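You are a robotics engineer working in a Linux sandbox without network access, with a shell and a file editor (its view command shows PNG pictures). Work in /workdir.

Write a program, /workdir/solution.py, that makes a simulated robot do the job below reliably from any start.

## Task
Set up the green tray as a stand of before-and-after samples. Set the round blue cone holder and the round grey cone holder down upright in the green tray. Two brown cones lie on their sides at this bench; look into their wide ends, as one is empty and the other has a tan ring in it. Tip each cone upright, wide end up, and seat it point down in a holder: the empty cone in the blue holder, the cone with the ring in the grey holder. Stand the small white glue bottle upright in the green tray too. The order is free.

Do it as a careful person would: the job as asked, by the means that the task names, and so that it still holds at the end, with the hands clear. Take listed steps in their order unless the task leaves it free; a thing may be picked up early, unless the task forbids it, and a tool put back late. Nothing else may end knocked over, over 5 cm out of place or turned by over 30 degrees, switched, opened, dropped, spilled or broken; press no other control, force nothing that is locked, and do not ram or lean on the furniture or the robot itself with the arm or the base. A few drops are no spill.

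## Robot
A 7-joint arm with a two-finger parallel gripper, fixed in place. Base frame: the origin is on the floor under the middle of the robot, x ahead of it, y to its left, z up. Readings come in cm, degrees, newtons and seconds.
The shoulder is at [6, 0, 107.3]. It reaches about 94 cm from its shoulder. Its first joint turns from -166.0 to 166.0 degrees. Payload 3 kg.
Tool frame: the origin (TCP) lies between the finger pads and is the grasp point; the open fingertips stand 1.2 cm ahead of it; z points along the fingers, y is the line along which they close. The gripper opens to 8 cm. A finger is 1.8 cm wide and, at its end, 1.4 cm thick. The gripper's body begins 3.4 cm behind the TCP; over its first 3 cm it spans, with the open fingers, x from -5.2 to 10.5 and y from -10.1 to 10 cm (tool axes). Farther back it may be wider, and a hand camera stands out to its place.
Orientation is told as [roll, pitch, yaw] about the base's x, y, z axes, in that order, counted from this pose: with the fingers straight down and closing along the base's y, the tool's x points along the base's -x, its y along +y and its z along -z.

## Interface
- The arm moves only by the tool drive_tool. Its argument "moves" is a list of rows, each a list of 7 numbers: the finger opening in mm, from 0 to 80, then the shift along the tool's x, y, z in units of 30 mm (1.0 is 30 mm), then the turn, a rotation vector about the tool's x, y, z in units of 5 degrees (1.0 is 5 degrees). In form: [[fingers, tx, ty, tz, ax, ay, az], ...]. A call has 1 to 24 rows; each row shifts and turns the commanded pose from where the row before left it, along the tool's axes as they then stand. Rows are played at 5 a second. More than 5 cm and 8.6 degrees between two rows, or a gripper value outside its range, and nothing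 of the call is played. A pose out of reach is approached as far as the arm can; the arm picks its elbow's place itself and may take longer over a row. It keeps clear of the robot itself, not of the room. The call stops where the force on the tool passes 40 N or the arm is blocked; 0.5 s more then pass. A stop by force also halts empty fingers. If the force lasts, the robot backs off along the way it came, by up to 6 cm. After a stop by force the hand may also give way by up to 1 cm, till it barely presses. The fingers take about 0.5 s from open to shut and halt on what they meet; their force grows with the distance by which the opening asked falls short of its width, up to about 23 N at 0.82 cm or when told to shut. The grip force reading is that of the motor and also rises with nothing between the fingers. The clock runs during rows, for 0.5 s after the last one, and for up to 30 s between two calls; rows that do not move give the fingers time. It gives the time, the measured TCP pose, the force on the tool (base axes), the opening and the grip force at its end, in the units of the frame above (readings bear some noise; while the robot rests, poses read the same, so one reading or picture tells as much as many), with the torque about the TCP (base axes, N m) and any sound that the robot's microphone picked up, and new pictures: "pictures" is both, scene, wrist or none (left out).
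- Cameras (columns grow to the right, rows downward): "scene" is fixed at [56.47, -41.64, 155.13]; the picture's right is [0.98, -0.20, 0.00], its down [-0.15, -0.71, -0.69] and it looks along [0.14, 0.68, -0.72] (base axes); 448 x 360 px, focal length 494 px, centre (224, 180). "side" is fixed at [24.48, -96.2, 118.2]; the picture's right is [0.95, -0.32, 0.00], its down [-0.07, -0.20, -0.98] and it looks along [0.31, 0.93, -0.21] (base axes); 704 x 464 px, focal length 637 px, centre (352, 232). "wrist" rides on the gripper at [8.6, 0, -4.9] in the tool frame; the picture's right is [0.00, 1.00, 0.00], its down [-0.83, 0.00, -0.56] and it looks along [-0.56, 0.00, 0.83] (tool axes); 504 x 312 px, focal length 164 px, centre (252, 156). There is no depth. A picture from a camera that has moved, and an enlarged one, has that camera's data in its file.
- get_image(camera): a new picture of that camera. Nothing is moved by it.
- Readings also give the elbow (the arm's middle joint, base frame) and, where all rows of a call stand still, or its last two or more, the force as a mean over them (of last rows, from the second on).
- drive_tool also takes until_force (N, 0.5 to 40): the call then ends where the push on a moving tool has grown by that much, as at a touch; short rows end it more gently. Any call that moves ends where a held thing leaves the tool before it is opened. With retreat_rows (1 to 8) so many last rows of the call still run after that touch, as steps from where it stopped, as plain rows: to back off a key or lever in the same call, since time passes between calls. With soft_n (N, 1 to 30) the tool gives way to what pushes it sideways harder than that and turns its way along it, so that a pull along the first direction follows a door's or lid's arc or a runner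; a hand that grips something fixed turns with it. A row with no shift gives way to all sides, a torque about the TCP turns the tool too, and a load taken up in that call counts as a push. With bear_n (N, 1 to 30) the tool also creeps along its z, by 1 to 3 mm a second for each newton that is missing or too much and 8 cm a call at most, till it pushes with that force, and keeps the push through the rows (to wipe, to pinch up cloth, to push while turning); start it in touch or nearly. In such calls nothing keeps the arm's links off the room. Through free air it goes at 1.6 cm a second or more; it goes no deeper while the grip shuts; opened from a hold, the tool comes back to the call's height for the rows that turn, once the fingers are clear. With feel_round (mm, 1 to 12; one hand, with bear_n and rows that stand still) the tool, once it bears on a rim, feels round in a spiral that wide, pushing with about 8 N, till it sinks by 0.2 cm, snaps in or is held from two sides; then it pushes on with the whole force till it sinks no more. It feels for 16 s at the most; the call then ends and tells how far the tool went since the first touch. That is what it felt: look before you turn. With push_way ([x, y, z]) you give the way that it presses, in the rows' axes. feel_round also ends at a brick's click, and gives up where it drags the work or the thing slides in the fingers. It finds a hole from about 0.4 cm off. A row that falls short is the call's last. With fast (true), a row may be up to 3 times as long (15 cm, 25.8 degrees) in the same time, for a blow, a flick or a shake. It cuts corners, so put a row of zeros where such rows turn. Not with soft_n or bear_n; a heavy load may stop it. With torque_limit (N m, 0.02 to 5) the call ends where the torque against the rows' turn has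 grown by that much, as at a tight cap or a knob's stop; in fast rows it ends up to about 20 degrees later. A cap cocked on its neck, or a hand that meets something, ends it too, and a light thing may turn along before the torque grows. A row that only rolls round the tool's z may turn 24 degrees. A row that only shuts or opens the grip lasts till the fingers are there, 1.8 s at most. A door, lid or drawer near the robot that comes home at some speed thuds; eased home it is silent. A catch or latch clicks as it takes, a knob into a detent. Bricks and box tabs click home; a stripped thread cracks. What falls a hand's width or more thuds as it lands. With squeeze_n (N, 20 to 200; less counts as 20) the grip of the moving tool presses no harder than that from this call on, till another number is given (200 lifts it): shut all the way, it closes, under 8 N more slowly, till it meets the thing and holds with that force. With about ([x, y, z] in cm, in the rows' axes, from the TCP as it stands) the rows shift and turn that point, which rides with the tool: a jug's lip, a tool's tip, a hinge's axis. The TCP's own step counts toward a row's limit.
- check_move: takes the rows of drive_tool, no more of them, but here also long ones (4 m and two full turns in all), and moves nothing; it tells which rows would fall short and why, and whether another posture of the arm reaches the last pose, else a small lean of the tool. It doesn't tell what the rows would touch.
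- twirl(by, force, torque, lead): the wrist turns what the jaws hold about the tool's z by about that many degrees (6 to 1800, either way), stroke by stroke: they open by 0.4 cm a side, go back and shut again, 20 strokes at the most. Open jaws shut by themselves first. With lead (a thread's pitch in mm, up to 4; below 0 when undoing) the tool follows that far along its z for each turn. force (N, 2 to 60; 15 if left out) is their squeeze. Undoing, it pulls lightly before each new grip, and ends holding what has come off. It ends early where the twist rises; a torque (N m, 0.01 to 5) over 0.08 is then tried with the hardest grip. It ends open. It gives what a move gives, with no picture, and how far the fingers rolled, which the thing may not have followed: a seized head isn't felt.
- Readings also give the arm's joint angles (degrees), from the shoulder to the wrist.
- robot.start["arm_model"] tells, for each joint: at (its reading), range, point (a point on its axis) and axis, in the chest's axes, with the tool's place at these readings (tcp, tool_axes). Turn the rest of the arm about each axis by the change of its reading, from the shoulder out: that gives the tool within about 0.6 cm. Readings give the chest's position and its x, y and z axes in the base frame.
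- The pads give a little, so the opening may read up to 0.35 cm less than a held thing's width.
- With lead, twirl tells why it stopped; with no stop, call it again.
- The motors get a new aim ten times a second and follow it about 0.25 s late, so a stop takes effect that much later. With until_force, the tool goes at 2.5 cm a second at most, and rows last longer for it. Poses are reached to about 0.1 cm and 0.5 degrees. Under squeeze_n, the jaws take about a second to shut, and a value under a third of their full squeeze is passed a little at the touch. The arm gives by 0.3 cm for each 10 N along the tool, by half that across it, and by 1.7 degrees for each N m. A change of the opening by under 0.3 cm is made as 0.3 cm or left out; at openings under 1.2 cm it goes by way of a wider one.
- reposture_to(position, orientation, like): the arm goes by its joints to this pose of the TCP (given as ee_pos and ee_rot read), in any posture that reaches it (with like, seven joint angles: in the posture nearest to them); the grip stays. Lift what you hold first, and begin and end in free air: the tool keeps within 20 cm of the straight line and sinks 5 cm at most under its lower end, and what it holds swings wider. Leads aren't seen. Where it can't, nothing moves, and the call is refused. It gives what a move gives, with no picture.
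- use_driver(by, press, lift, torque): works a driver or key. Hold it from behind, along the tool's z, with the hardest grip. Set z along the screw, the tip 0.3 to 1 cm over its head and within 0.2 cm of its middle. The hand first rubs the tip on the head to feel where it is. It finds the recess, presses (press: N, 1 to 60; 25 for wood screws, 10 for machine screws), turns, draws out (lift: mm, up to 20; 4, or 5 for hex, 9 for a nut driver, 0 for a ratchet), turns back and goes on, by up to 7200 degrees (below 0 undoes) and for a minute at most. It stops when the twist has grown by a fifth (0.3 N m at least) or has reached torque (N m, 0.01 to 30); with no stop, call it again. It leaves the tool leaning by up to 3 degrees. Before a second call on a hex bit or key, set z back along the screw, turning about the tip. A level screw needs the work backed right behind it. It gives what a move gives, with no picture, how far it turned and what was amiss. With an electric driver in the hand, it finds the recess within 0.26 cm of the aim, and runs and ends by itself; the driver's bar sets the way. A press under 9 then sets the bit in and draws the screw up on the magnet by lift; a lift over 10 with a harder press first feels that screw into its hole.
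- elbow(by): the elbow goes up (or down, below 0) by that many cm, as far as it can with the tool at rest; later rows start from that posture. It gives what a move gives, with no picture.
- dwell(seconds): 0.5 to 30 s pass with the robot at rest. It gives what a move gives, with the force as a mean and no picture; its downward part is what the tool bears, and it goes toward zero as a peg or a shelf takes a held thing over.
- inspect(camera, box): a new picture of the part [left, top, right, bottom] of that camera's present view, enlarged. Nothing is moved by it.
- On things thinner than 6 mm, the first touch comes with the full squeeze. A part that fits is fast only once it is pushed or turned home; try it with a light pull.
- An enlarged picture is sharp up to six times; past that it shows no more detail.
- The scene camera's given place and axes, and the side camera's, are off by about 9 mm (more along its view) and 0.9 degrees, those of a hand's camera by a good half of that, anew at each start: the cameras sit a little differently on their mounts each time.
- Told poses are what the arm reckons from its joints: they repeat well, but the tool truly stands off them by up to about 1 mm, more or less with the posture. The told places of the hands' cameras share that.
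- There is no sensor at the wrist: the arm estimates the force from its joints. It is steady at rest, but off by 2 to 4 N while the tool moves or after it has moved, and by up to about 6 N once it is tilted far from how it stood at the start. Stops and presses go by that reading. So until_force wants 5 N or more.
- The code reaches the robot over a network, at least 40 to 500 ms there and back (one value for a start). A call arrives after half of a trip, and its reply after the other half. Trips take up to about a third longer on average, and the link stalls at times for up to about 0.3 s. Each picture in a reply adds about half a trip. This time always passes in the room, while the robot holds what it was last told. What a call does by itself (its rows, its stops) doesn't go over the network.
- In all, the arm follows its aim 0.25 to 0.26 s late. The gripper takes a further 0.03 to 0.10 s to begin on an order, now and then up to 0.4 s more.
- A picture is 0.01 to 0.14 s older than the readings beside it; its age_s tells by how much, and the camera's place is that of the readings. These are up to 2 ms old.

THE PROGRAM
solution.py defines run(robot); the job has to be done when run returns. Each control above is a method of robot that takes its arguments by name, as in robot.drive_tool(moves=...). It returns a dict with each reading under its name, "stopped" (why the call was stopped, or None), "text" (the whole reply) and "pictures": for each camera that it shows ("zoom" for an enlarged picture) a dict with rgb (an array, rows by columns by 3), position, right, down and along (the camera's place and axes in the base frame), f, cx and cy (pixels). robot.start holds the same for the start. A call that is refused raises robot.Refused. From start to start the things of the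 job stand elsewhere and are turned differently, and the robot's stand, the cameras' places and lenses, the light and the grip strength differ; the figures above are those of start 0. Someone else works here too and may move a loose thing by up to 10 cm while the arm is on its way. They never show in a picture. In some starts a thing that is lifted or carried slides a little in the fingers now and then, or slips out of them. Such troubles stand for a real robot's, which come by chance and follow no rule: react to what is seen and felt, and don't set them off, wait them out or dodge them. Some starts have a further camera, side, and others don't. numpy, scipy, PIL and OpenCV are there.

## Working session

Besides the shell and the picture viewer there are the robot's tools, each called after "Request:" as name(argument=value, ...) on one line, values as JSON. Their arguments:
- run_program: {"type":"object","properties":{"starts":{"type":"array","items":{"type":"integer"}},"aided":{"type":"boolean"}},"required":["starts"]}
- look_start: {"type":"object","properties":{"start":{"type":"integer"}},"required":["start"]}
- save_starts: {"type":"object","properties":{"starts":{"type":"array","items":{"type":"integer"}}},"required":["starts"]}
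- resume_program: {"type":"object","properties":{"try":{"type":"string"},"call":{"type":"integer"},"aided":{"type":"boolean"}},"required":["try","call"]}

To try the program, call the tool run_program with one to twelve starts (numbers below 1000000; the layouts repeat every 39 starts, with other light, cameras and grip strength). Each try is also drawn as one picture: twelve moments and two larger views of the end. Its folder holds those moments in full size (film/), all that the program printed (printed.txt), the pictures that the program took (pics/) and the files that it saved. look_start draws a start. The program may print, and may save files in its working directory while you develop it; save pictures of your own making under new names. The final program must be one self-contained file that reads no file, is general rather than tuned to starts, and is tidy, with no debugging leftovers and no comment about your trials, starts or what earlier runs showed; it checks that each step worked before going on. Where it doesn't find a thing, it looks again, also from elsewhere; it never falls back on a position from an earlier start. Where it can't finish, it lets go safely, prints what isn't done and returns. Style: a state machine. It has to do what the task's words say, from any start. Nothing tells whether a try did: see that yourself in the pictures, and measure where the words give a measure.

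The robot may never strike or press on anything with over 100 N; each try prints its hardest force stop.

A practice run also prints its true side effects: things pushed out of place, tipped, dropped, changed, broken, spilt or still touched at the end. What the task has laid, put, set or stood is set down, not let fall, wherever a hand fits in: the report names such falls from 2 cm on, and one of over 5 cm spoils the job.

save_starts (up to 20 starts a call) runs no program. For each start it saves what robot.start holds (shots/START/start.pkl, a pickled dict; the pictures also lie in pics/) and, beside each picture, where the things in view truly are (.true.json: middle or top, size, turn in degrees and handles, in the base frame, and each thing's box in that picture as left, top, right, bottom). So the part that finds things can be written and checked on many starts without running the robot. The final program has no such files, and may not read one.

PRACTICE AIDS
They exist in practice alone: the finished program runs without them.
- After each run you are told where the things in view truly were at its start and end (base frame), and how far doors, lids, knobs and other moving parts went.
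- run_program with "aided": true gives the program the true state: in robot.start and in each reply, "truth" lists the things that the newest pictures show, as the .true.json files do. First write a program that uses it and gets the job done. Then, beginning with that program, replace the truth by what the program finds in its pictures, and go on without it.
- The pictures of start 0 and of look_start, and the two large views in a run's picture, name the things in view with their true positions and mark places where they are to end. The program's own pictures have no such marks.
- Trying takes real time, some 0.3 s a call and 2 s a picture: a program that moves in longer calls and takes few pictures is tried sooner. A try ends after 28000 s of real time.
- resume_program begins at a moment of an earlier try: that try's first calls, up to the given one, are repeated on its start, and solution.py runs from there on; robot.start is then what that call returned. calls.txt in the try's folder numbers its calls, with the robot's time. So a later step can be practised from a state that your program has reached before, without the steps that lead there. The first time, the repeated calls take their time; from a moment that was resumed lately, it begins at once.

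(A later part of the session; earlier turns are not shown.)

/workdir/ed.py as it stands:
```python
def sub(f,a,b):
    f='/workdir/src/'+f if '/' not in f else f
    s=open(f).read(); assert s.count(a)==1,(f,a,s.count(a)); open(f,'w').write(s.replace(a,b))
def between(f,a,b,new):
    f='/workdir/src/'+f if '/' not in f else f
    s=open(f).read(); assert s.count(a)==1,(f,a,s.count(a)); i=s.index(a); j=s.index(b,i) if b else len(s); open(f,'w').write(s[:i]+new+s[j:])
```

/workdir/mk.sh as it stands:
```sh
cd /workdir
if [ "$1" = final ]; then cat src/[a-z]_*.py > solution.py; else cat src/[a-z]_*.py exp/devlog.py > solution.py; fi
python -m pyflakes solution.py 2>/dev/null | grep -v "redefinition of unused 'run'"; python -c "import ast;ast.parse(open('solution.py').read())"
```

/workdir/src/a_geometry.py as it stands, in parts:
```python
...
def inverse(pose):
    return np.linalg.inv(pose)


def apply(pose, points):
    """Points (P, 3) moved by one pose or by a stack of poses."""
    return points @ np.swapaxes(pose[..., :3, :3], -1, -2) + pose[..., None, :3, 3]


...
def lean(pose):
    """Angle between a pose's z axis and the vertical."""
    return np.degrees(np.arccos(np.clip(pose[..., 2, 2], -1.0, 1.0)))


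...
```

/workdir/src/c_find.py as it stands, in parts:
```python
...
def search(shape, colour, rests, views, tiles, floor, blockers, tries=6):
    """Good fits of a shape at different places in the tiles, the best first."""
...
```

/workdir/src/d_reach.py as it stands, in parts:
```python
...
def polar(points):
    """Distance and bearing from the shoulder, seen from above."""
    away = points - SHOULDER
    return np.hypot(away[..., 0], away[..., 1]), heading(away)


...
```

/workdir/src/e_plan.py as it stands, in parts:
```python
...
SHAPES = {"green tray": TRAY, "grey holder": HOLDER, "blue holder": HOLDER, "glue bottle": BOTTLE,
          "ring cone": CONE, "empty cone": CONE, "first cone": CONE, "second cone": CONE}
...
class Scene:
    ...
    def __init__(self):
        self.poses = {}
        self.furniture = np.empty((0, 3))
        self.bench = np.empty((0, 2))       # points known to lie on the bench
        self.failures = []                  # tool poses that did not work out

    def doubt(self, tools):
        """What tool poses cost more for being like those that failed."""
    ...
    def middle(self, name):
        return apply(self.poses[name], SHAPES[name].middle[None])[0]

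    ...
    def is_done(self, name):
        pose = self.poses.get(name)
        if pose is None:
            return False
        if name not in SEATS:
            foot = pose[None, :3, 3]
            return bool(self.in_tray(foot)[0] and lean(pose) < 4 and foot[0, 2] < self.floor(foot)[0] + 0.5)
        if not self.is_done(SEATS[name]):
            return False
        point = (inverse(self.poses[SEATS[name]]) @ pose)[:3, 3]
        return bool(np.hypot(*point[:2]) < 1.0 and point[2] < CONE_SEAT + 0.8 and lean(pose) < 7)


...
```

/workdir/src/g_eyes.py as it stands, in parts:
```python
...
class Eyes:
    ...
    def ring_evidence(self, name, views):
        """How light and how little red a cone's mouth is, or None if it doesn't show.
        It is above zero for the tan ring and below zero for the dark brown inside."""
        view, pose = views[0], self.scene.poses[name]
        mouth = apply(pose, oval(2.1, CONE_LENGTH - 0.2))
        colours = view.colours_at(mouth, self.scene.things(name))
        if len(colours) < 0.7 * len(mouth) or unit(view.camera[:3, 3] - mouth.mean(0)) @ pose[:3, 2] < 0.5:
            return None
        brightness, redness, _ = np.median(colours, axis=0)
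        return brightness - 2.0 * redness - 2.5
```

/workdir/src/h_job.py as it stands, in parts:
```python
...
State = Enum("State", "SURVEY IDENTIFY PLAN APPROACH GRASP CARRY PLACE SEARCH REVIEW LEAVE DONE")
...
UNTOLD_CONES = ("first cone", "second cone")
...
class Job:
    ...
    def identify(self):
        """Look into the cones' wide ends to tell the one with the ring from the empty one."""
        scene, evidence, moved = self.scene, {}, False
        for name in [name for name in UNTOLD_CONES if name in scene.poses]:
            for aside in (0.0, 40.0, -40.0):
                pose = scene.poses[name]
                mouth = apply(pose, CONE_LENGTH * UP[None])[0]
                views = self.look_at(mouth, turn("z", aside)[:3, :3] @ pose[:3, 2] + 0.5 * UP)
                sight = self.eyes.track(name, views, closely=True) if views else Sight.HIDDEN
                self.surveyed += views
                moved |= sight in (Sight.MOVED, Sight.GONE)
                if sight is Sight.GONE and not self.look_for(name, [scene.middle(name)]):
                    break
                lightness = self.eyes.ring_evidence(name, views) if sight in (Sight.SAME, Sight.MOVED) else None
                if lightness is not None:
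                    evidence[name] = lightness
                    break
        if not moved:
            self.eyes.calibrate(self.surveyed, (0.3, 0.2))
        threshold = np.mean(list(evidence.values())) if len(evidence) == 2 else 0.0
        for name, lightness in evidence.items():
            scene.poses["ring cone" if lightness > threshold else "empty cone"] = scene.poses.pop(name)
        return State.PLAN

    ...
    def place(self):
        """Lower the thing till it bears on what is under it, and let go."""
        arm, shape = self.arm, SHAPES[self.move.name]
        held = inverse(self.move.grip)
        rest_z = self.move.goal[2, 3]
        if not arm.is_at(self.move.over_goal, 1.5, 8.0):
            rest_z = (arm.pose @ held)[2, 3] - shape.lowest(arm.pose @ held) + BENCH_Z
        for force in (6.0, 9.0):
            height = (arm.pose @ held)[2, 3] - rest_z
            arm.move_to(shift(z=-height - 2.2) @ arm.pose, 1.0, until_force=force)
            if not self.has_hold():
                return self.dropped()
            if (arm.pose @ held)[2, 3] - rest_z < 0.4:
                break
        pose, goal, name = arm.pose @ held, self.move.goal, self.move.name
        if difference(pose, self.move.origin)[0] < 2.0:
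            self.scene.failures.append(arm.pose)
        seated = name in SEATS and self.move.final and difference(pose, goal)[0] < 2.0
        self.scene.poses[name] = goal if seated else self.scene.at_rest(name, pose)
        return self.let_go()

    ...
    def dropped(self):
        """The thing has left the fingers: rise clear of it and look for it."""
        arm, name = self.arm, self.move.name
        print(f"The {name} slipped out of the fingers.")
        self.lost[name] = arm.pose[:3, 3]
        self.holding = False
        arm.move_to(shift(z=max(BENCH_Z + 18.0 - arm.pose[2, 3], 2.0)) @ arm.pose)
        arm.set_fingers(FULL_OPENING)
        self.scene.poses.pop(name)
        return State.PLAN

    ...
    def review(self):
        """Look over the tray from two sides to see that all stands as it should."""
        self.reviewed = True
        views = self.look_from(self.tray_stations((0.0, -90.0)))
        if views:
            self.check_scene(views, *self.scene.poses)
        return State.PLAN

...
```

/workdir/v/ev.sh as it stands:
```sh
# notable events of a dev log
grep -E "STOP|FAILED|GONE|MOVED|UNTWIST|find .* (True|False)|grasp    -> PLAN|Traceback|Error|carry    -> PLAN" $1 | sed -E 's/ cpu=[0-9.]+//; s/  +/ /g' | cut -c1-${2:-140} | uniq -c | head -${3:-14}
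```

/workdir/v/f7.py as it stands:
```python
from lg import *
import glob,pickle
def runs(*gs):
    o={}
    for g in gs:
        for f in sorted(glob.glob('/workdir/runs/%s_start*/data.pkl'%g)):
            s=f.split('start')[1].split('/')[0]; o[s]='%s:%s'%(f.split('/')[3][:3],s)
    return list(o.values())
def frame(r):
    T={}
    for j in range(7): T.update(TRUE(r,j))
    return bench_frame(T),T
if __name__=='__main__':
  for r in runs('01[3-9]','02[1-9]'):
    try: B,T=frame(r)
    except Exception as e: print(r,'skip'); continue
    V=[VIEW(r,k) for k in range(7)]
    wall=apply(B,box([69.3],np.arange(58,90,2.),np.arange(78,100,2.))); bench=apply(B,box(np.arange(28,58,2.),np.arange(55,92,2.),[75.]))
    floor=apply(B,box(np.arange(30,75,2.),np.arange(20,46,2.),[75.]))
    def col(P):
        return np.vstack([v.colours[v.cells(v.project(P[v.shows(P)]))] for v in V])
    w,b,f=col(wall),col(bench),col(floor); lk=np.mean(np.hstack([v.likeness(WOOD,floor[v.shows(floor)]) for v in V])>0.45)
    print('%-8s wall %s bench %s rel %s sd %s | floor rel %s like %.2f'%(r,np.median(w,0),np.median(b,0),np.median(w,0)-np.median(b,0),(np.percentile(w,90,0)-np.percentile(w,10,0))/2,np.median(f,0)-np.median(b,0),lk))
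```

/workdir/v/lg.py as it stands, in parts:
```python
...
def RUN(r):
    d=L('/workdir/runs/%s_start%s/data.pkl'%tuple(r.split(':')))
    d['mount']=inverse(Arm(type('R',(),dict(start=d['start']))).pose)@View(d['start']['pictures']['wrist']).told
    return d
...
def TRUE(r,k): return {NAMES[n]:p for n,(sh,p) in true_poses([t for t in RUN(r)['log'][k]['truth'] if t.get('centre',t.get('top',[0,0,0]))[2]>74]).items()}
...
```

```bash
cd /workdir/v; export OMP_NUM_THREADS=1 OPENBLAS_NUM_THREADS=1; cat > d1.py <<'E'
from f7 import *
import re
for f in sorted(glob.glob('/workdir/runs/0[12]*_start*/dev.txt')):
    L_=open(f).read().split('\n'); r='%s:%s'%(f.split('/')[3][:3],f.split('start')[1].split('/')[0])
    for i,l in enumerate(L_):
        if 'left the tool' in l:
            m=next((re.search(r'pic=(\d+)',x) for x in L_[i:] if x.startswith('carry') or x.startswith('place')),None); k=int(m.group(1))
            d=RUN(r); mv=d['log'][k-1]['move']; n=mv['name']
            after=next((t for j in range(k,min(k+4,len(d['log']))) for t in [TRUE(r,j)] if n in t),None)
            fl=next((x for x in L_[i:i+2] if 'FAILED' in x),''); z=re.search(r'from .* z([\d.]+)',fl)
            if after is None: print(r,n,'not seen'); continue
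            p=after[n]; B,T=frame(r); tr=T['green tray']
            print('%-8s %-12s row %s z %s lands %.1f from origin, %.1f from goal, lean %.0f, in tray frame %s'%(r,n,re.search(r'row (\d+)',l).group(1),z and z.group(1),np.linalg.norm((p-mv['origin'])[:2,3]),np.linalg.norm((p-mv['goal'])[:2,3]),lean(p),(inverse(tr)@p)[:3,3]))
E
python d1.py 2>&1 | tail -40
```

```text
012:1    empty cone   row 15 z 94.6 lands 29.2 from origin, 14.7 from goal, lean 71, in tray frame [3.7  5.59 0.59]
017:10   glue bottle  row 5 z 90.7 lands 1.4 from origin, 49.1 from goal, lean 0, in tray frame [-42.6  -0.2   0. ]
017:20   glue bottle  row 6 z 95.4 lands 0.2 from origin, 51.4 from goal, lean 0, in tray frame [45.7  6.   0. ]
017:28   grey holder  row 4 z 85.8 lands 0.7 from origin, 14.2 from goal, lean 0, in tray frame [19.6 -6.9  0. ]
017:28   blue holder  row 6 z 85.7 lands 3.5 from origin, 18.7 from goal, lean 0, in tray frame [24.1  7.   0. ]
018:25   glue bottle  row 14 z 100.5 lands 13.6 from origin, 47.3 from goal, lean 0, in tray frame [41.3  1.9  0. ]
018:32   glue bottle  row 12 z 96.0 lands 12.3 from origin, 33.3 from goal, lean 0, in tray frame [27.   6.4  0. ]
019:38   grey holder  row 5 z 88.2 lands 2.9 from origin, 15.2 from goal, lean 0, in tray frame [ 20.1 -13.    0. ]
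019:9    grey holder  row 4 z 85.7 lands 0.1 from origin, 16.6 from goal, lean 0, in tray frame [-3.19 24.44  0.  ]
019:9    blue holder  row 5 z 89.9 lands 0.6 from origin, 44.4 from goal, lean 0, in tray frame [-2.96 36.07  0.  ]
021:119  glue bottle  row 9 z 89.5 lands 9.2 from origin, 32.7 from goal, lean 0, in tray frame [27.1  0.9  0. ]
021:119  glue bottle  row 4 z 89.5 lands 0.7 from origin, 33.5 from goal, lean 0, in tray frame [27.9  0.9  0. ]
021:120  blue holder  row 5 z 88.2 lands 0.1 from origin, 30.9 from goal, lean 0, in tray frame [30.83  8.77  0.  ]
021:125  grey holder  row 4 z 85.8 lands 0.8 from origin, 14.3 from goal, lean 0, in tray frame [19.94 -9.19  0.  ]
021:130  glue bottle  row 14 z 90.9 lands 19.5 from origin, 19.9 from goal, lean 0, in tray frame [25.5  0.2  0. ]
```

```bash
cd /workdir; export OMP_NUM_THREADS=1 OPENBLAS_NUM_THREADS=1; python - <<'E'
from ed import *
sub('g_eyes.py','2.0 * redness - 2.5','2.0 * redness - 2.2')
between('h_job.py','        threshold = np.mean(list(evidence','        return State.PLAN','''        darker_first = sorted(UNTOLD_CONES, key=lambda name: evidence.get(name, 0.0))
        for name, kind in zip(darker_first, ("empty cone", "ring cone")):
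            if evidence and name in scene.poses:
                scene.poses[kind] = scene.poses.pop(name)
''')
sub('e_plan.py','''        self.failures = []                  # tool poses that did not work out
''','''        self.failures = []                  # tool poses that did not work out
        self.fallen = set()                 # things that have slipped and not been set down since
''')
sub('e_plan.py','''        if pose is None:
            return False''','''        if pose is None or name in self.fallen:
            return False''')
sub('h_job.py','''        self.scene.poses[name] = goal if seated''','''        self.scene.fallen.discard(name)
        self.scene.poses[name] = goal if seated''')
sub('h_job.py','''        self.lost[name] = arm.pose[:3, 3]
''','''        self.lost[name] = arm.pose[:3, 3]
        self.scene.fallen.add(name)
''')
sub('h_job.py','''        self.reviewed = True
''','''        self.reviewed = True
        self.scene.fallen.clear()
''')
E
bash mk.sh
```

```text
(no output)
```

Request:
run_program(starts=[130,202,203,207,210,211,213,218,219,221,224,225], aided=true)

```text
start 130: the program ran to its end; ended at 307 s after 171 calls; force stops 0; side effects: none; picture: runs/022_start130/film.png
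truly, at the start (base frame, cm): cone holder middle [49.7, 76.0, 77.6], turned 81.0 degrees; green packing tray top [13.0, 66.0, 75.4], turned 0.0 degrees; cone holder middle [35.9, 71.1, 77.6], turned 86.0 degrees; brown cone middle [45.2, 54.6, 76.8], turned 75.0 degrees; blue cone holder top [49.7, 76.0, 75.5], turned 81.0 degrees; finished cone middle [7.6, 58.7, 77.2], turned 175.0 degrees; grey cone holder top [35.9, 71.1, 75.5], turned 86.0 degrees; glue bottle middle [57.3, 61.1, 80.4], turned 120.0 degrees
truly, at the end (base frame, cm): cone holder middle [12.9, 74.1, 78.0], turned 143.0 degrees; green packing tray top [13.0, 66.0, 75.4], turned 0.0 degrees; cone holder middle [18.7, 57.8, 78.0], turned 76.0 degrees; brown cone middle [12.9, 74.1, 80.8], turned 143.0 degrees; blue cone holder top [12.9, 74.1, 75.9], turned 143.0 degrees; finished cone middle [18.7, 57.8, 80.8], turned -104.0 degrees; grey cone holder top [18.7, 57.8, 75.9], turned 76.0 degrees; glue bottle middle [18.4, 65.8, 80.8], turned 87.0 degrees; green packing tray middle [13.0, 66.0, 77.5], turned 0.0 degrees; black backpack middle [-14.2, 74.6, 82.5], turned 0.0 degrees; tied cable coil middle [4.0, 91.5, 75.8], turned -60.0 degrees; marker pen middle [-2.5, 104.2, 115.4], turned -4.0 degrees; orange box middle [10.0, 105.7, 117.0], turned 6.0 degrees; blue label box middle [19.5, 106.5, 115.9], turned 6.0 degrees
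The blue holder slipped out of the fingers.
The stand of samples is set up.

start 202: the program ran to its end; ended at 239 s after 131 calls; force stops 0; side effects: none; picture: runs/022_start202/film.png
truly, at the start (base frame, cm): cone holder middle [36.7, 79.4, 77.6], turned -148.0 degrees; green packing tray top [13.0, 66.0, 75.4], turned 0.0 degrees; cone holder middle [33.0, 56.0, 77.6], turned 0.0 degrees; brown cone middle [45.2, 54.6, 76.8], turned 75.0 degrees; blue cone holder top [36.7, 79.4, 75.5], turned -148.0 degrees; finished cone middle [7.6, 58.7, 77.2], turned 175.0 degrees; grey cone holder top [33.0, 56.0, 75.5], turned 0.0 degrees; glue bottle middle [65.3, 65.3, 80.4], turned 57.0 degrees; drill feed lever middle [-35.3, 68.7, 111.5], turned to -0.0 degrees (shut 0.0, open 75.0); black backpack middle [-14.2, 74.6, 82.5], turned 0.0 degrees; drill switch middle [-42.0, 57.8, 106.4], turned to -12.0 degrees (shut -12.0, open 12.0); drill quill middle [-42.0, 63.0, 102.0], slid to -0.0 (shut 0.0, open 4.6); backpack strap middle [-11.2, 48.6, 67.6]; drill chuck middle [-42.0, 63.0, 95.0], turned to 0.0 degrees (shut 0.0, open 360.0); green packing tray middle [13.0, 66.0, 77.5], turned 0.0 degrees
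truly, at the end (base frame, cm): cone holder middle [13.3, 57.6, 78.0], turned 92.0 degrees; green packing tray top [13.0, 66.0, 75.4], turned 0.0 degrees; cone holder middle [13.1, 74.1, 78.0], turned 83.0 degrees; brown cone middle [13.3, 57.6, 80.8], turned 152.0 degrees; blue cone holder top [13.3, 57.6, 75.9], turned 92.0 degrees; finished cone middle [13.1, 74.1, 80.8], turned 144.0 degrees; grey cone holder top [13.1, 74.1, 75.9], turned 83.0 degrees; glue bottle middle [18.6, 65.8, 80.8], turned 136.0 degrees; green packing tray middle [13.0, 66.0, 77.5], turned 0.0 degrees; black backpack middle [-14.2, 74.6, 82.5], turned 0.0 degrees; tied cable coil middle [4.0, 91.5, 75.8], turned -60.0 degrees; orange box middle [10.0, 105.7, 117.0], turned 6.0 degrees; marker pen middle [-2.5, 104.2, 115.4], turned -4.0 degrees; blue label box middle [19.5, 106.5, 115.9], turned 6.0 degrees; marker pen middle [32.5, 103.8, 115.4], turned 3.0 degrees
truly, parts that move: drill feed lever turns from 0 (shut) to 75 (open) degrees: -0 at the start, -0 to -0 on the way, -0 at the end; drill switch turns from -12 (shut) to 12 (open) degrees: -12 at the start, -12 to -12 on the way, -12 at the end; drill quill slides from 0 (shut) to 46 (open) mm: -0 at the start, -0 to -0 on the way, -0 at the end; drill chuck turns from 0 (shut) to 360 (open) degrees: 0 at the start, 0 to 0 on the way, 0 at the end
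The stand of samples is set up.

start 203: the program ran to its end; ended at 274 s after 146 calls; force stops 0; side effects: none; picture: runs/022_start203/film.png
truly, at the start (base frame, cm): cone holder middle [96.2, 13.6, 77.6], turned -27.0 degrees; green packing tray top [55.9, 37.5, 75.4], turned -45.0 degrees; cone holder middle [62.9, 16.3, 77.6], turned -45.0 degrees; brown cone middle [70.6, 6.6, 76.8], turned 30.0 degrees; blue cone holder top [96.2, 13.6, 75.5], turned -27.0 degrees; finished cone middle [46.9, 36.1, 77.2], turned 130.0 degrees; grey cone holder top [62.9, 16.3, 75.5], turned -45.0 degrees; glue bottle middle [87.0, -0.8, 80.4], turned 148.0 degrees; black backpack middle [42.7, 62.8, 82.5], turned -45.0 degrees; green packing tray middle [55.9, 37.5, 77.5], turned -45.0 degrees; drill feed lever middle [23.6, 73.5, 111.5], turned to -0.0 degrees (shut 0.0, open 75.0); backpack strap middle [26.4, 42.3, 67.6]; drill switch middle [11.1, 70.5, 106.4], turned to -12.0 degrees (shut -12.0, open 12.0); drill quill middle [14.8, 74.2, 102.0], slid to -0.0 (shut 0.0, open 4.6); drill chuck middle [14.8, 74.2, 95.0], turned to 0.0 degrees (shut 0.0, open 360.0); backpack strap middle [20.3, 48.2, 64.6]
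truly, at the end (base frame, cm): cone holder middle [61.7, 43.3, 78.0], turned -20.0 degrees; green packing tray top [55.9, 37.5, 75.4], turned -45.0 degrees; cone holder middle [54.0, 27.8, 78.0], turned -91.0 degrees; brown cone middle [61.7, 43.3, 80.8], turned 100.0 degrees; blue cone holder top [61.7, 43.3, 75.9], turned -20.0 degrees; finished cone middle [54.0, 27.8, 80.8], turned -151.0 degrees; grey cone holder top [54.0, 27.8, 75.9], turned -91.0 degrees; glue bottle middle [51.6, 41.4, 80.8], turned -28.0 degrees; green packing tray middle [55.9, 37.5, 77.5], turned -45.0 degrees; black backpack middle [42.7, 62.8, 82.5], turned -45.0 degrees; tied cable coil middle [67.5, 61.9, 75.8], turned -105.0 degrees; marker pen middle [71.9, 75.4, 115.4], turned -49.0 degrees; orange box middle [81.8, 67.7, 117.0], turned -39.0 degrees; blue label box middle [89.1, 61.5, 115.9], turned -39.0 degrees; marker pen middle [96.4, 50.4, 115.4], turned -42.0 degrees; drill feed lever middle [23.6, 73.5, 111.5], turned to -0.0 degrees (shut 0.0, open 75.0)
truly, parts that move: drill feed lever turns from 0 (shut) to 75 (open) degrees: -0 at the start, -0 to -0 on the way, -0 at the end; drill switch turns from -12 (shut) to 12 (open) degrees: -12 at the start, -12 to -12 on the way, -12 at the end; drill quill slides from 0 (shut) to 46 (open) mm: -0 at the start, -0 to -0 on the way, -0 at the end; drill chuck turns from 0 (shut) to 360 (open) degrees: 0 at the start, 0 to 0 on the way, 0 at the end
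The stand of samples is set up.

start 207: the program ran to its end; ended at 279 s after 129 calls; force stops 0; side effects: none; picture: runs/022_start207/film.png
truly, at the start (base frame, cm): cone holder middle [53.6, 69.7, 77.6], turned -74.0 degrees; green packing tray top [13.0, 66.0, 75.4], turned 0.0 degrees; cone holder middle [33.0, 56.0, 77.6], turned 0.0 degrees; brown cone middle [45.2, 54.6, 76.8], turned 75.0 degrees; blue cone holder top [53.6, 69.7, 75.5], turned -74.0 degrees; finished cone middle [7.6, 58.7, 77.2], turned 175.0 degrees; grey cone holder top [33.0, 56.0, 75.5], turned 0.0 degrees; glue bottle middle [58.2, 52.8, 80.4], turned 15.0 degrees; green packing tray middle [13.0, 66.0, 77.5], turned 0.0 degrees
truly, at the end (base frame, cm): cone holder middle [13.0, 57.7, 78.0], turned 130.0 degrees; green packing tray top [13.0, 66.0, 75.4], turned 0.0 degrees; cone holder middle [12.9, 73.6, 78.0], turned 88.0 degrees; brown cone middle [13.0, 57.7, 80.8], turned 130.0 degrees; blue cone holder top [13.0, 57.7, 75.9], turned 130.0 degrees; finished cone middle [12.9, 73.6, 80.8], turned 148.0 degrees; grey cone holder top [12.9, 73.6, 75.9], turned 88.0 degrees; glue bottle middle [18.6, 66.0, 80.8], turned 65.0 degrees; green packing tray middle [13.0, 66.0, 77.5], turned 0.0 degrees; black backpack middle [-14.2, 74.6, 82.5], turned 0.0 degrees; tied cable coil middle [4.0, 91.5, 75.8], turned -60.0 degrees; orange box middle [10.0, 105.7, 117.0], turned 6.0 degrees; marker pen middle [-2.5, 104.2, 115.4], turned -4.0 degrees; blue label box middle [19.5, 106.5, 115.9], turned 6.0 degrees
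truly, parts that move: drill feed lever turns from 0 (shut) to 75 (open) degrees: -0 at the start, -0 to -0 on the way, -0 at the end
The stand of samples is set up.

start 210: the program ran to its end; ended at 289 s after 147 calls; force stops 0; side effects: none; picture: runs/022_start210/film.png
truly, at the start (base frame, cm): cone holder middle [96.1, 12.8, 77.6], turned -104.0 degrees; green packing tray top [55.9, 37.5, 75.4], turned -45.0 degrees; cone holder middle [62.9, 16.3, 77.6], turned -45.0 degrees; brown cone middle [70.6, 6.6, 76.8], turned 30.0 degrees; blue cone holder top [96.1, 12.8, 75.5], turned -104.0 degrees; finished cone middle [46.9, 36.1, 77.2], turned 130.0 degrees; grey cone holder top [62.9, 16.3, 75.5], turned -45.0 degrees; glue bottle middle [84.8, -1.5, 80.4], turned 53.0 degrees
truly, at the end (base frame, cm): cone holder middle [61.7, 43.4, 78.0], turned -82.0 degrees; green packing tray top [55.9, 37.5, 75.4], turned -45.0 degrees; cone holder middle [54.2, 27.8, 78.0], turned -92.0 degrees; brown cone middle [61.7, 43.4, 80.8], turned 98.0 degrees; blue cone holder top [61.7, 43.4, 75.9], turned -82.0 degrees; finished cone middle [54.2, 27.8, 80.8], turned -152.0 degrees; grey cone holder top [54.2, 27.8, 75.9], turned -92.0 degrees; glue bottle middle [51.6, 41.5, 80.8], turned -174.0 degrees; green packing tray middle [55.9, 37.5, 77.5], turned -45.0 degrees; black backpack middle [42.7, 62.8, 82.5], turned -45.0 degrees; tied cable coil middle [67.5, 61.9, 75.8], turned -105.0 degrees; marker pen middle [71.9, 75.4, 115.4], turned -49.0 degrees; orange box middle [81.8, 67.7, 117.0], turned -39.0 degrees; blue label box middle [89.1, 61.5, 115.9], turned -39.0 degrees; marker pen middle [96.4, 50.4, 115.4],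 turned -42.0 degrees; drill feed lever middle [23.6, 73.5, 111.5], turned to -0.0 degrees (shut 0.0, open 75.0)
truly, parts that move: drill feed lever turns from 0 (shut) to 75 (open) degrees: -0 at the start, -0 to -0 on the way, -0 at the end
The stand of samples is set up.

start 211: the program ran to its end; ended at 276 s after 125 calls; force stops 0; side effects: none; picture: runs/022_start211/film.png
truly, at the start (base frame, cm): cone holder middle [59.0, 71.0, 77.6], turned 90.0 degrees; green packing tray top [13.0, 66.0, 75.4], turned 0.0 degrees; cone holder middle [36.3, 79.8, 77.6], turned -50.0 degrees; brown cone middle [45.2, 54.6, 76.8], turned 75.0 degrees; blue cone holder top [59.0, 71.0, 75.5], turned 90.0 degrees; finished cone middle [7.6, 58.7, 77.2], turned 175.0 degrees; grey cone holder top [36.3, 79.8, 75.5], turned -50.0 degrees; glue bottle middle [56.9, 61.3, 80.4], turned 177.0 degrees
truly, at the end (base frame, cm): cone holder middle [12.8, 58.0, 78.0], turned -27.0 degrees; green packing tray top [13.0, 66.0, 75.4], turned 0.0 degrees; cone holder middle [7.4, 74.3, 78.0], turned 32.0 degrees; brown cone middle [12.8, 58.0, 80.8], turned 153.0 degrees; blue cone holder top [12.8, 58.0, 75.9], turned -27.0 degrees; finished cone middle [7.4, 74.3, 80.8], turned -148.0 degrees; grey cone holder top [7.4, 74.3, 75.9], turned 32.0 degrees; glue bottle middle [18.5, 74.4, 80.8], turned -114.0 degrees; green packing tray middle [13.0, 66.0, 77.5], turned 0.0 degrees; black backpack middle [-14.2, 74.6, 82.5], turned 0.0 degrees; tied cable coil middle [4.0, 91.5, 75.8], turned -60.0 degrees; blue label box middle [19.5, 106.5, 115.9], turned 6.0 degrees; marker pen middle [32.5, 103.8, 115.4], turned 3.0 degrees
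The stand of samples is set up.

start 213: the program ran to its end; ended at 255 s after 149 calls; force stops 0; side effects: none; picture: runs/022_start213/film.png
truly, at the start (base frame, cm): cone holder middle [34.1, 85.8, 77.6], turned -15.0 degrees; green packing tray top [13.0, 66.0, 75.4], turned 0.0 degrees; cone holder middle [33.0, 56.0, 77.6], turned 0.0 degrees; brown cone middle [45.2, 54.6, 76.8], turned 75.0 degrees; blue cone holder top [34.1, 85.8, 75.5], turned -15.0 degrees; finished cone middle [7.6, 58.7, 77.2], turned 175.0 degrees; grey cone holder top [33.0, 56.0, 75.5], turned 0.0 degrees; glue bottle middle [55.8, 58.2, 80.4], turned -5.0 degrees; green packing tray middle [13.0, 66.0, 77.5], turned 0.0 degrees; backpack strap middle [-11.2, 48.6, 67.6]
truly, at the end (base frame, cm): cone holder middle [13.1, 74.4, 78.0], turned 25.0 degrees; green packing tray top [13.0, 66.0, 75.4], turned 0.0 degrees; cone holder middle [18.7, 57.6, 78.0], turned -43.0 degrees; brown cone middle [13.1, 74.4, 80.8], turned 145.0 degrees; blue cone holder top [13.1, 74.4, 75.9], turned 25.0 degrees; finished cone middle [18.7, 57.6, 80.8], turned -103.0 degrees; glue bottle middle [7.2, 66.0, 80.8], turned -151.0 degrees; green packing tray middle [13.0, 66.0, 77.5], turned 0.0 degrees; black backpack middle [-14.2, 74.6, 82.5], turned 0.0 degrees; tied cable coil middle [4.0, 91.5, 75.8], turned -60.0 degrees; orange box middle [10.0, 105.7, 117.0], turned 6.0 degrees; marker pen middle [-2.5, 104.2, 115.4], turned -4.0 degrees; blue label box middle [19.5, 106.5, 115.9], turned 6.0 degrees; marker pen middle [32.5, 103.8, 115.4], turned 3.0 degrees
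truly, parts that move: drill feed lever turns from 0 (shut) to 75 (open) degrees: -0 at the start, -0 to -0 on the way, -0 at the end
The stand of samples is set up.

start 218: the program ran to its end; ended at 291 s after 168 calls; force stops 0; side effects: none; picture: runs/022_start218/film.png
truly, at the start (base frame, cm): cone holder middle [92.7, 27.3, 77.6], turned -61.0 degrees; green packing tray top [55.8, 37.5, 75.4], turned -45.0 degrees; cone holder middle [78.1, 30.2, 77.6], turned -38.0 degrees; brown cone middle [70.6, 6.7, 76.8], turned 30.0 degrees; blue cone holder top [92.7, 27.3, 75.5], turned -61.0 degrees; finished cone middle [46.9, 36.2, 77.2], turned 130.0 degrees; grey cone holder top [78.1, 30.2, 75.5], turned -38.0 degrees; glue bottle middle [89.8, 7.1, 80.4], turned -112.0 degrees; green packing tray middle [55.8, 37.5, 77.5], turned -45.0 degrees
truly, at the end (base frame, cm): cone holder middle [59.6, 33.3, 78.0], turned -37.0 degrees; green packing tray top [55.9, 37.5, 75.4], turned -45.0 degrees; cone holder middle [57.7, 47.0, 78.0], turned -15.0 degrees; brown cone middle [59.6, 33.3, 80.8], turned 143.0 degrees; blue cone holder top [59.6, 33.3, 75.9], turned -37.0 degrees; finished cone middle [57.7, 47.0, 80.8], turned 166.0 degrees; grey cone holder top [57.7, 47.0, 75.9], turned -15.0 degrees; glue bottle middle [50.0, 31.8, 80.8], turned 104.0 degrees; green packing tray middle [55.9, 37.5, 77.5], turned -45.0 degrees; black backpack middle [42.7, 62.8, 82.5], turned -45.0 degrees; tied cable coil middle [67.5, 61.9, 75.8], turned -105.0 degrees
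truly, parts that move: drill feed lever turns from 0 (shut) to 75 (open) degrees: -0 at the start, -0 to -0 on the way, -0 at the end
The blue holder slipped out of the fingers.
The stand of samples is set up.

start 219: the program ran to its end; ended at 292 s after 142 calls; force stops 0; side effects: none; picture: runs/022_start219/film.png
truly, at the start (base frame, cm): cone holder middle [85.7, 39.1, 77.6], turned 151.0 degrees; green packing tray top [55.8, 37.5, 75.4], turned -45.0 degrees; cone holder middle [62.9, 16.3, 77.6], turned -45.0 degrees; brown cone middle [70.6, 6.7, 76.8], turned 30.0 degrees; blue cone holder top [85.7, 39.1, 75.5], turned 151.0 degrees; finished cone middle [46.9, 36.2, 77.2], turned 130.0 degrees; grey cone holder top [62.9, 16.3, 75.5], turned -45.0 degrees; glue bottle middle [92.5, -0.5, 80.4], turned -104.0 degrees
truly, at the end (base frame, cm): cone holder middle [50.0, 31.6, 78.0], turned -63.0 degrees; green packing tray top [55.8, 37.5, 75.4], turned -45.0 degrees; cone holder middle [57.6, 47.3, 78.0], turned -139.0 degrees; brown cone middle [50.0, 31.6, 80.8], turned -63.0 degrees; blue cone holder top [50.0, 31.6, 75.9], turned -63.0 degrees; finished cone middle [57.6, 47.3, 80.8], turned 161.0 degrees; grey cone holder top [57.6, 47.3, 75.9], turned -139.0 degrees; glue bottle middle [60.0, 33.4, 80.8], turned -17.0 degrees; green packing tray middle [55.8, 37.5, 77.5], turned -45.0 degrees; black backpack middle [42.7, 62.8, 82.5], turned -45.0 degrees; tied cable coil middle [67.5, 61.9, 75.8], turned -105.0 degrees; orange box middle [81.8, 67.7, 117.0], turned -39.0 degrees; marker pen middle [71.9, 75.5, 115.4], turned -49.0 degrees; blue label box middle [89.1, 61.6, 115.9], turned -39.0 degrees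; marker pen middle [96.4, 50.5, 115.4], turned -42.0 degrees
The stand of samples is set up.

start 221: the program ran to its end; ended at 257 s after 128 calls; force stops 0; side effects: none; picture: runs/022_start221/film.png
truly, at the start (base frame, cm): cone holder middle [91.2, 24.2, 77.6], turned 126.0 degrees; green packing tray top [59.4, 41.0, 75.4], turned -45.0 degrees; cone holder middle [66.5, 19.8, 77.6], turned -45.0 degrees; brown cone middle [74.2, 10.2, 76.8], turned 30.0 degrees; blue cone holder top [91.2, 24.2, 75.5], turned 126.0 degrees; finished cone middle [50.4, 39.7, 77.2], turned 130.0 degrees; grey cone holder top [66.5, 19.8, 75.5], turned -45.0 degrees; glue bottle middle [91.0, 9.0, 80.4], turned 175.0 degrees
truly, at the end (base frame, cm): cone holder middle [53.1, 34.8, 78.0], turned -17.0 degrees; green packing tray top [59.4, 41.0, 75.4], turned -45.0 degrees; cone holder middle [69.0, 42.8, 78.0], turned -26.0 degrees; brown cone middle [53.1, 34.8, 80.8], turned 103.0 degrees; blue cone holder top [53.1, 34.8, 75.9], turned -17.0 degrees; finished cone middle [69.0, 42.8, 80.8], turned 94.0 degrees; grey cone holder top [69.0, 42.8, 75.9], turned -26.0 degrees; glue bottle middle [61.1, 50.6, 80.8], turned -79.0 degrees; green packing tray middle [59.4, 41.0, 77.5], turned -45.0 degrees; black backpack middle [46.3, 66.3, 82.5], turned -45.0 degrees; tied cable coil middle [71.1, 65.4, 75.8], turned -105.0 degrees; orange box middle [85.3, 71.2, 117.0], turned -39.0 degrees; marker pen middle [75.4, 79.0, 115.4], turned -49.0 degrees; blue label box middle [92.6, 65.1, 115.9], turned -39.0 degrees; marker pen middle [99.9, 54.0, 115.4], turned -42.0 degrees
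truly, parts that move: drill feed lever turns from 0 (shut) to 75 (open) degrees: -0 at the start, -0 to -0 on the way, -0 at the end
The stand of samples is set up.

start 224: the program ran to its end; ended at 322 s after 152 calls; force stops 0; side effects: none; picture: runs/022_start224/film.png
truly, at the start (base frame, cm): cone holder middle [34.8, 86.0, 77.6], turned 43.0 degrees; green packing tray top [13.0, 71.0, 75.4], turned 0.0 degrees; cone holder middle [33.0, 61.0, 77.6], turned 0.0 degrees; brown cone middle [45.2, 59.6, 76.8], turned 75.0 degrees; blue cone holder top [34.8, 86.0, 75.5], turned 43.0 degrees; finished cone middle [7.6, 63.7, 77.2], turned 175.0 degrees; grey cone holder top [33.0, 61.0, 75.5], turned 0.0 degrees; glue bottle middle [48.8, 75.5, 80.4], turned -158.0 degrees; green packing tray middle [13.0, 71.0, 77.5], turned 0.0 degrees
truly, at the end (base frame, cm): cone holder middle [13.0, 63.0, 78.0], turned 84.0 degrees; green packing tray top [13.0, 71.0, 75.4], turned 0.0 degrees; cone holder middle [7.5, 79.1, 78.0], turned -91.0 degrees; brown cone middle [13.0, 63.0, 80.8], turned 144.0 degrees; blue cone holder top [13.0, 63.0, 75.9], turned 84.0 degrees; finished cone middle [7.5, 79.1, 80.8], turned -150.0 degrees; grey cone holder top [7.5, 79.1, 75.9], turned -91.0 degrees; glue bottle middle [13.0, 71.1, 80.8], turned -110.0 degrees; green packing tray middle [13.0, 71.0, 77.5], turned 0.0 degrees; black backpack middle [-14.2, 79.6, 82.5], turned 0.0 degrees; tied cable coil middle [4.0, 96.5, 75.8], turned -60.0 degrees; orange box middle [10.0, 110.7, 117.0], turned 6.0 degrees; marker pen middle [-2.5, 109.2, 115.4], turned -4.0 degrees; blue label box middle [19.5, 111.5, 115.9], turned 6.0 degrees
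The stand of samples is set up.

start 225: the program ran to its end; ended at 257 s after 128 calls; force stops 0; side effects: none; picture: runs/022_start225/film.png
truly, at the start (base frame, cm): cone holder middle [92.2, 17.0, 77.6], turned 1.0 degrees; green packing tray top [56.6, 38.5, 75.4], turned -47.0 degrees; cone holder middle [74.0, 23.8, 77.6], turned 136.0 degrees; brown cone middle [70.6, 6.6, 76.8], turned 30.0 degrees; blue cone holder top [92.2, 17.0, 75.5], turned 1.0 degrees; finished cone middle [47.5, 37.4, 77.2], turned 128.0 degrees; grey cone holder top [74.0, 23.8, 75.5], turned 136.0 degrees; glue bottle middle [80.2, -4.2, 80.4], turned 55.0 degrees; green packing tray middle [56.6, 38.5, 77.5], turned -47.0 degrees; backpack strap middle [26.4, 42.3, 67.6]; black backpack middle [42.7, 62.8, 82.5], turned -45.0 degrees
truly, at the end (base frame, cm): cone holder middle [50.5, 32.9, 78.0], turned -147.0 degrees; green packing tray top [56.6, 38.5, 75.4], turned -47.0 degrees; cone holder middle [58.8, 48.2, 78.0], turned 163.0 degrees; brown cone middle [50.5, 32.9, 80.8], turned 93.0 degrees; blue cone holder top [50.5, 32.9, 75.9], turned -147.0 degrees; finished cone middle [58.8, 48.2, 80.8], turned 163.0 degrees; grey cone holder top [58.8, 48.2, 75.9], turned 163.0 degrees; glue bottle middle [60.8, 34.6, 80.8], turned 89.0 degrees; green packing tray middle [56.6, 38.5, 77.5], turned -47.0 degrees; black backpack middle [42.7, 62.8, 82.5], turned -45.0 degrees; marker pen middle [71.9, 75.4, 115.4], turned -49.0 degrees; orange box middle [81.8, 67.7, 117.0], turned -39.0 degrees; tied cable coil middle [67.5, 61.9, 75.8], turned -105.0 degrees; blue label box middle [89.1, 61.5, 115.9], turned -39.0 degrees; marker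 pen middle [96.4, 50.4, 115.4], turned -42.0 degrees; drill feed lever middle [23.6, 73.5, 111.5], turned to -0.0 degrees (shut 0.0, open 75.0)
truly, parts that move: drill feed lever turns from 0 (shut) to 75 (open) degrees: -0 at the start, -0 to -0 on the way, -0 at the end
The stand of samples is set up.
```

```bash
cd /workdir; ls runs | tail -13 | tr '\n' ' '; echo; for s in 130 202 203 207 210 211 213 218 219 221 224 225; do echo "== $s"; bash v/ev.sh runs/022_start$s/dev.txt 120 9 | grep -v "find .* True"; done; cd v; export OMP_NUM_THREADS=1 OPENBLAS_NUM_THREADS=1; python g3.py 022 | tail -12
```

```text
021_start154 022_start130 022_start202 022_start203 022_start207 022_start210 022_start211 022_start213 022_start218 022_start219 022_start221 022_start224 022_start225 
== 130
      1  STOP stopped in row 4: the held thing left the tool; the commanded pose is now the measured one [-0.9, 0.2, 0.7]
      1  travel FAILED r74.3 a85 z81.0 tilt34 to36 from r86.8 a61 z88.6 tilt34 to-6
      1 carry -> PLAN t=92 pic=12 op 8.01 q [ 72 58 -16 64 16 26 -1]
      1  find blue holder False 
      1  track blue holder GONE blue err [ 5.29 -2.75 0. ] yaw -3 tilt 0/0
      1 grasp -> PLAN t=175 pic=26 op 8.01
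== 202
== 203
== 207
== 210
      1  UNTWIST [ 41. 7. -4. 110. 1. 63. -0.]
== 211
== 213
      1  UNTWIST [ 82. 14. 2. 100. -0. 66. 0.]
== 218
      1  find second cone False 
      1  find glue bottle False 
      1  STOP stopped in row 5: the held thing left the tool; the commanded pose is now the measured one [1.8, -1.3, 0.1]
      1  travel FAILED r63.2 a32 z80.6 tilt0 to-83 from r75.2 a18 z85.8 tilt0 to5
      1 carry -> PLAN t=208 pic=32 op 8.01 q [ 14 46 7 71 -6 63 -92]
== 219
== 221
      1  find blue holder False 
== 224
      1  find second cone False 
      2  find glue bottle False 
== 225
      1  travel FAILED r60.1 a37 z107.0 tilt0 to0 from r48.2 a37 z95.2 tilt32 to-4
      1  UNTWIST [ 39. 9. -2. 107. 0. 64. -0.]
022:202 32 empty cone op 7.0 before 0.44 4.0 after 0.13 0.1
022:203 26 blue holder op 5.2 before 0.86 3.9 after 0.11 3.9
022:203 27 blue holder op 5.2 before 0.12 5.9 after 0.12 5.9
022:218 26 blue holder op 5.2 before 0.96 0.7 after 0.10 0.7
022:224 28 blue holder op 5.2 before 1.04 0.1 after 0.20 0.1
022:225 26 glue bottle op 1.5 before 0.76 3.9 after 1.06 2.3
022:225 27 glue bottle op 1.5 before 1.00 3.9 after 1.00 3.9
lder 60 [0.21 0.47 0.16 0.47] [1.04 5.89 0.44 5.89]
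cone 48 [0.19 0.56 0.18 0.42] [0.53 3.96 0.41 1.91]
ttle 26 [0.25 1.01 0.27 0.93] [1.   3.88 1.06 3.88]
```

```bash
cd /workdir/v; export OMP_NUM_THREADS=1 OPENBLAS_NUM_THREADS=1; cat > d2.py <<'E'
from f7 import *
N=0; seen=set()
for f in sorted(glob.glob('/workdir/runs/0[12]*_start*/dev.txt')):
    r='%s:%s'%(f.split('/')[3][:3],f.split('start')[1].split('/')[0])
    try: d=RUN(r); log=d['log']; log[0]['move']
    except Exception: continue
    seen.add(r.split(':')[1]); last={}
    for k,e in enumerate(log):
        try: T=TRUE(r,k)
        except Exception: continue
        for n,p in T.items():
            c=apply(p,SHAPES[n].middle[None])[0]
            if n in last:
                j,c0=last[n]
                if np.linalg.norm(c-c0)>2 and not any(x['state']=='carry' and x['move']['name']==n for x in log[j:k+1]):
                    print('%-8s %-12s pic %d-%d %s moved %.1f  r %.1f -> %.1f  da %.1f'%(r,n,j,k,e['state'],np.linalg.norm(c-c0),polar(c0)[0],polar(c)[0],polar(c)[1]-polar(c0)[1]))
            last[n]=k,c
print(len(seen),'start numbers')
E
python d2.py
```

```text
012:0    blue holder  pic 34-35 grasp moved 7.0  r 89.1 -> 92.2  da -4.0
012:1    blue holder  pic 33-34 grasp moved 8.2  r 85.4 -> 78.9  da -3.4
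012:5    grey holder  pic 47-48 place moved 3.0  r 76.5 -> 77.6  da -2.1
012:6    grey holder  pic 12-13 grasp moved 6.8  r 78.4 -> 72.5  da 2.6
013:13   blue holder  pic 24-25 grasp moved 6.7  r 87.7 -> 90.0  da 4.0
013:15   blue holder  pic 23-24 approach moved 5.3  r 91.0 -> 96.3  da 0.5
013:9    grey holder  pic 12-13 grasp moved 6.6  r 72.0 -> 77.1  da 3.3
016:10   green tray   pic 4-5 carry moved 9.3  r 72.6 -> 63.3  da 0.8
016:10   grey holder  pic 4-5 carry moved 9.1  r 80.6 -> 71.6  da 1.3
017:20   grey holder  pic 9-10 grasp moved 9.3  r 62.2 -> 71.3  da 1.5
018:25   blue holder  pic 24-25 grasp moved 6.6  r 78.4 -> 76.0  da -4.6
019:35   grey holder  pic 9-10 grasp moved 6.8  r 57.9 -> 64.8  da 0.2
019:36   blue holder  pic 9-10 grasp moved 7.1  r 91.0 -> 83.9  da -0.2
019:9    blue holder  pic 48-49 grasp moved 6.8  r 79.0 -> 75.2  da -4.1
021:128  grey holder  pic 9-10 grasp moved 8.4  r 65.2 -> 70.6  da -5.5
022:130  blue holder  pic 24-25 grasp moved 5.9  r 87.9 -> 87.8  da 3.8
58 start numbers
```

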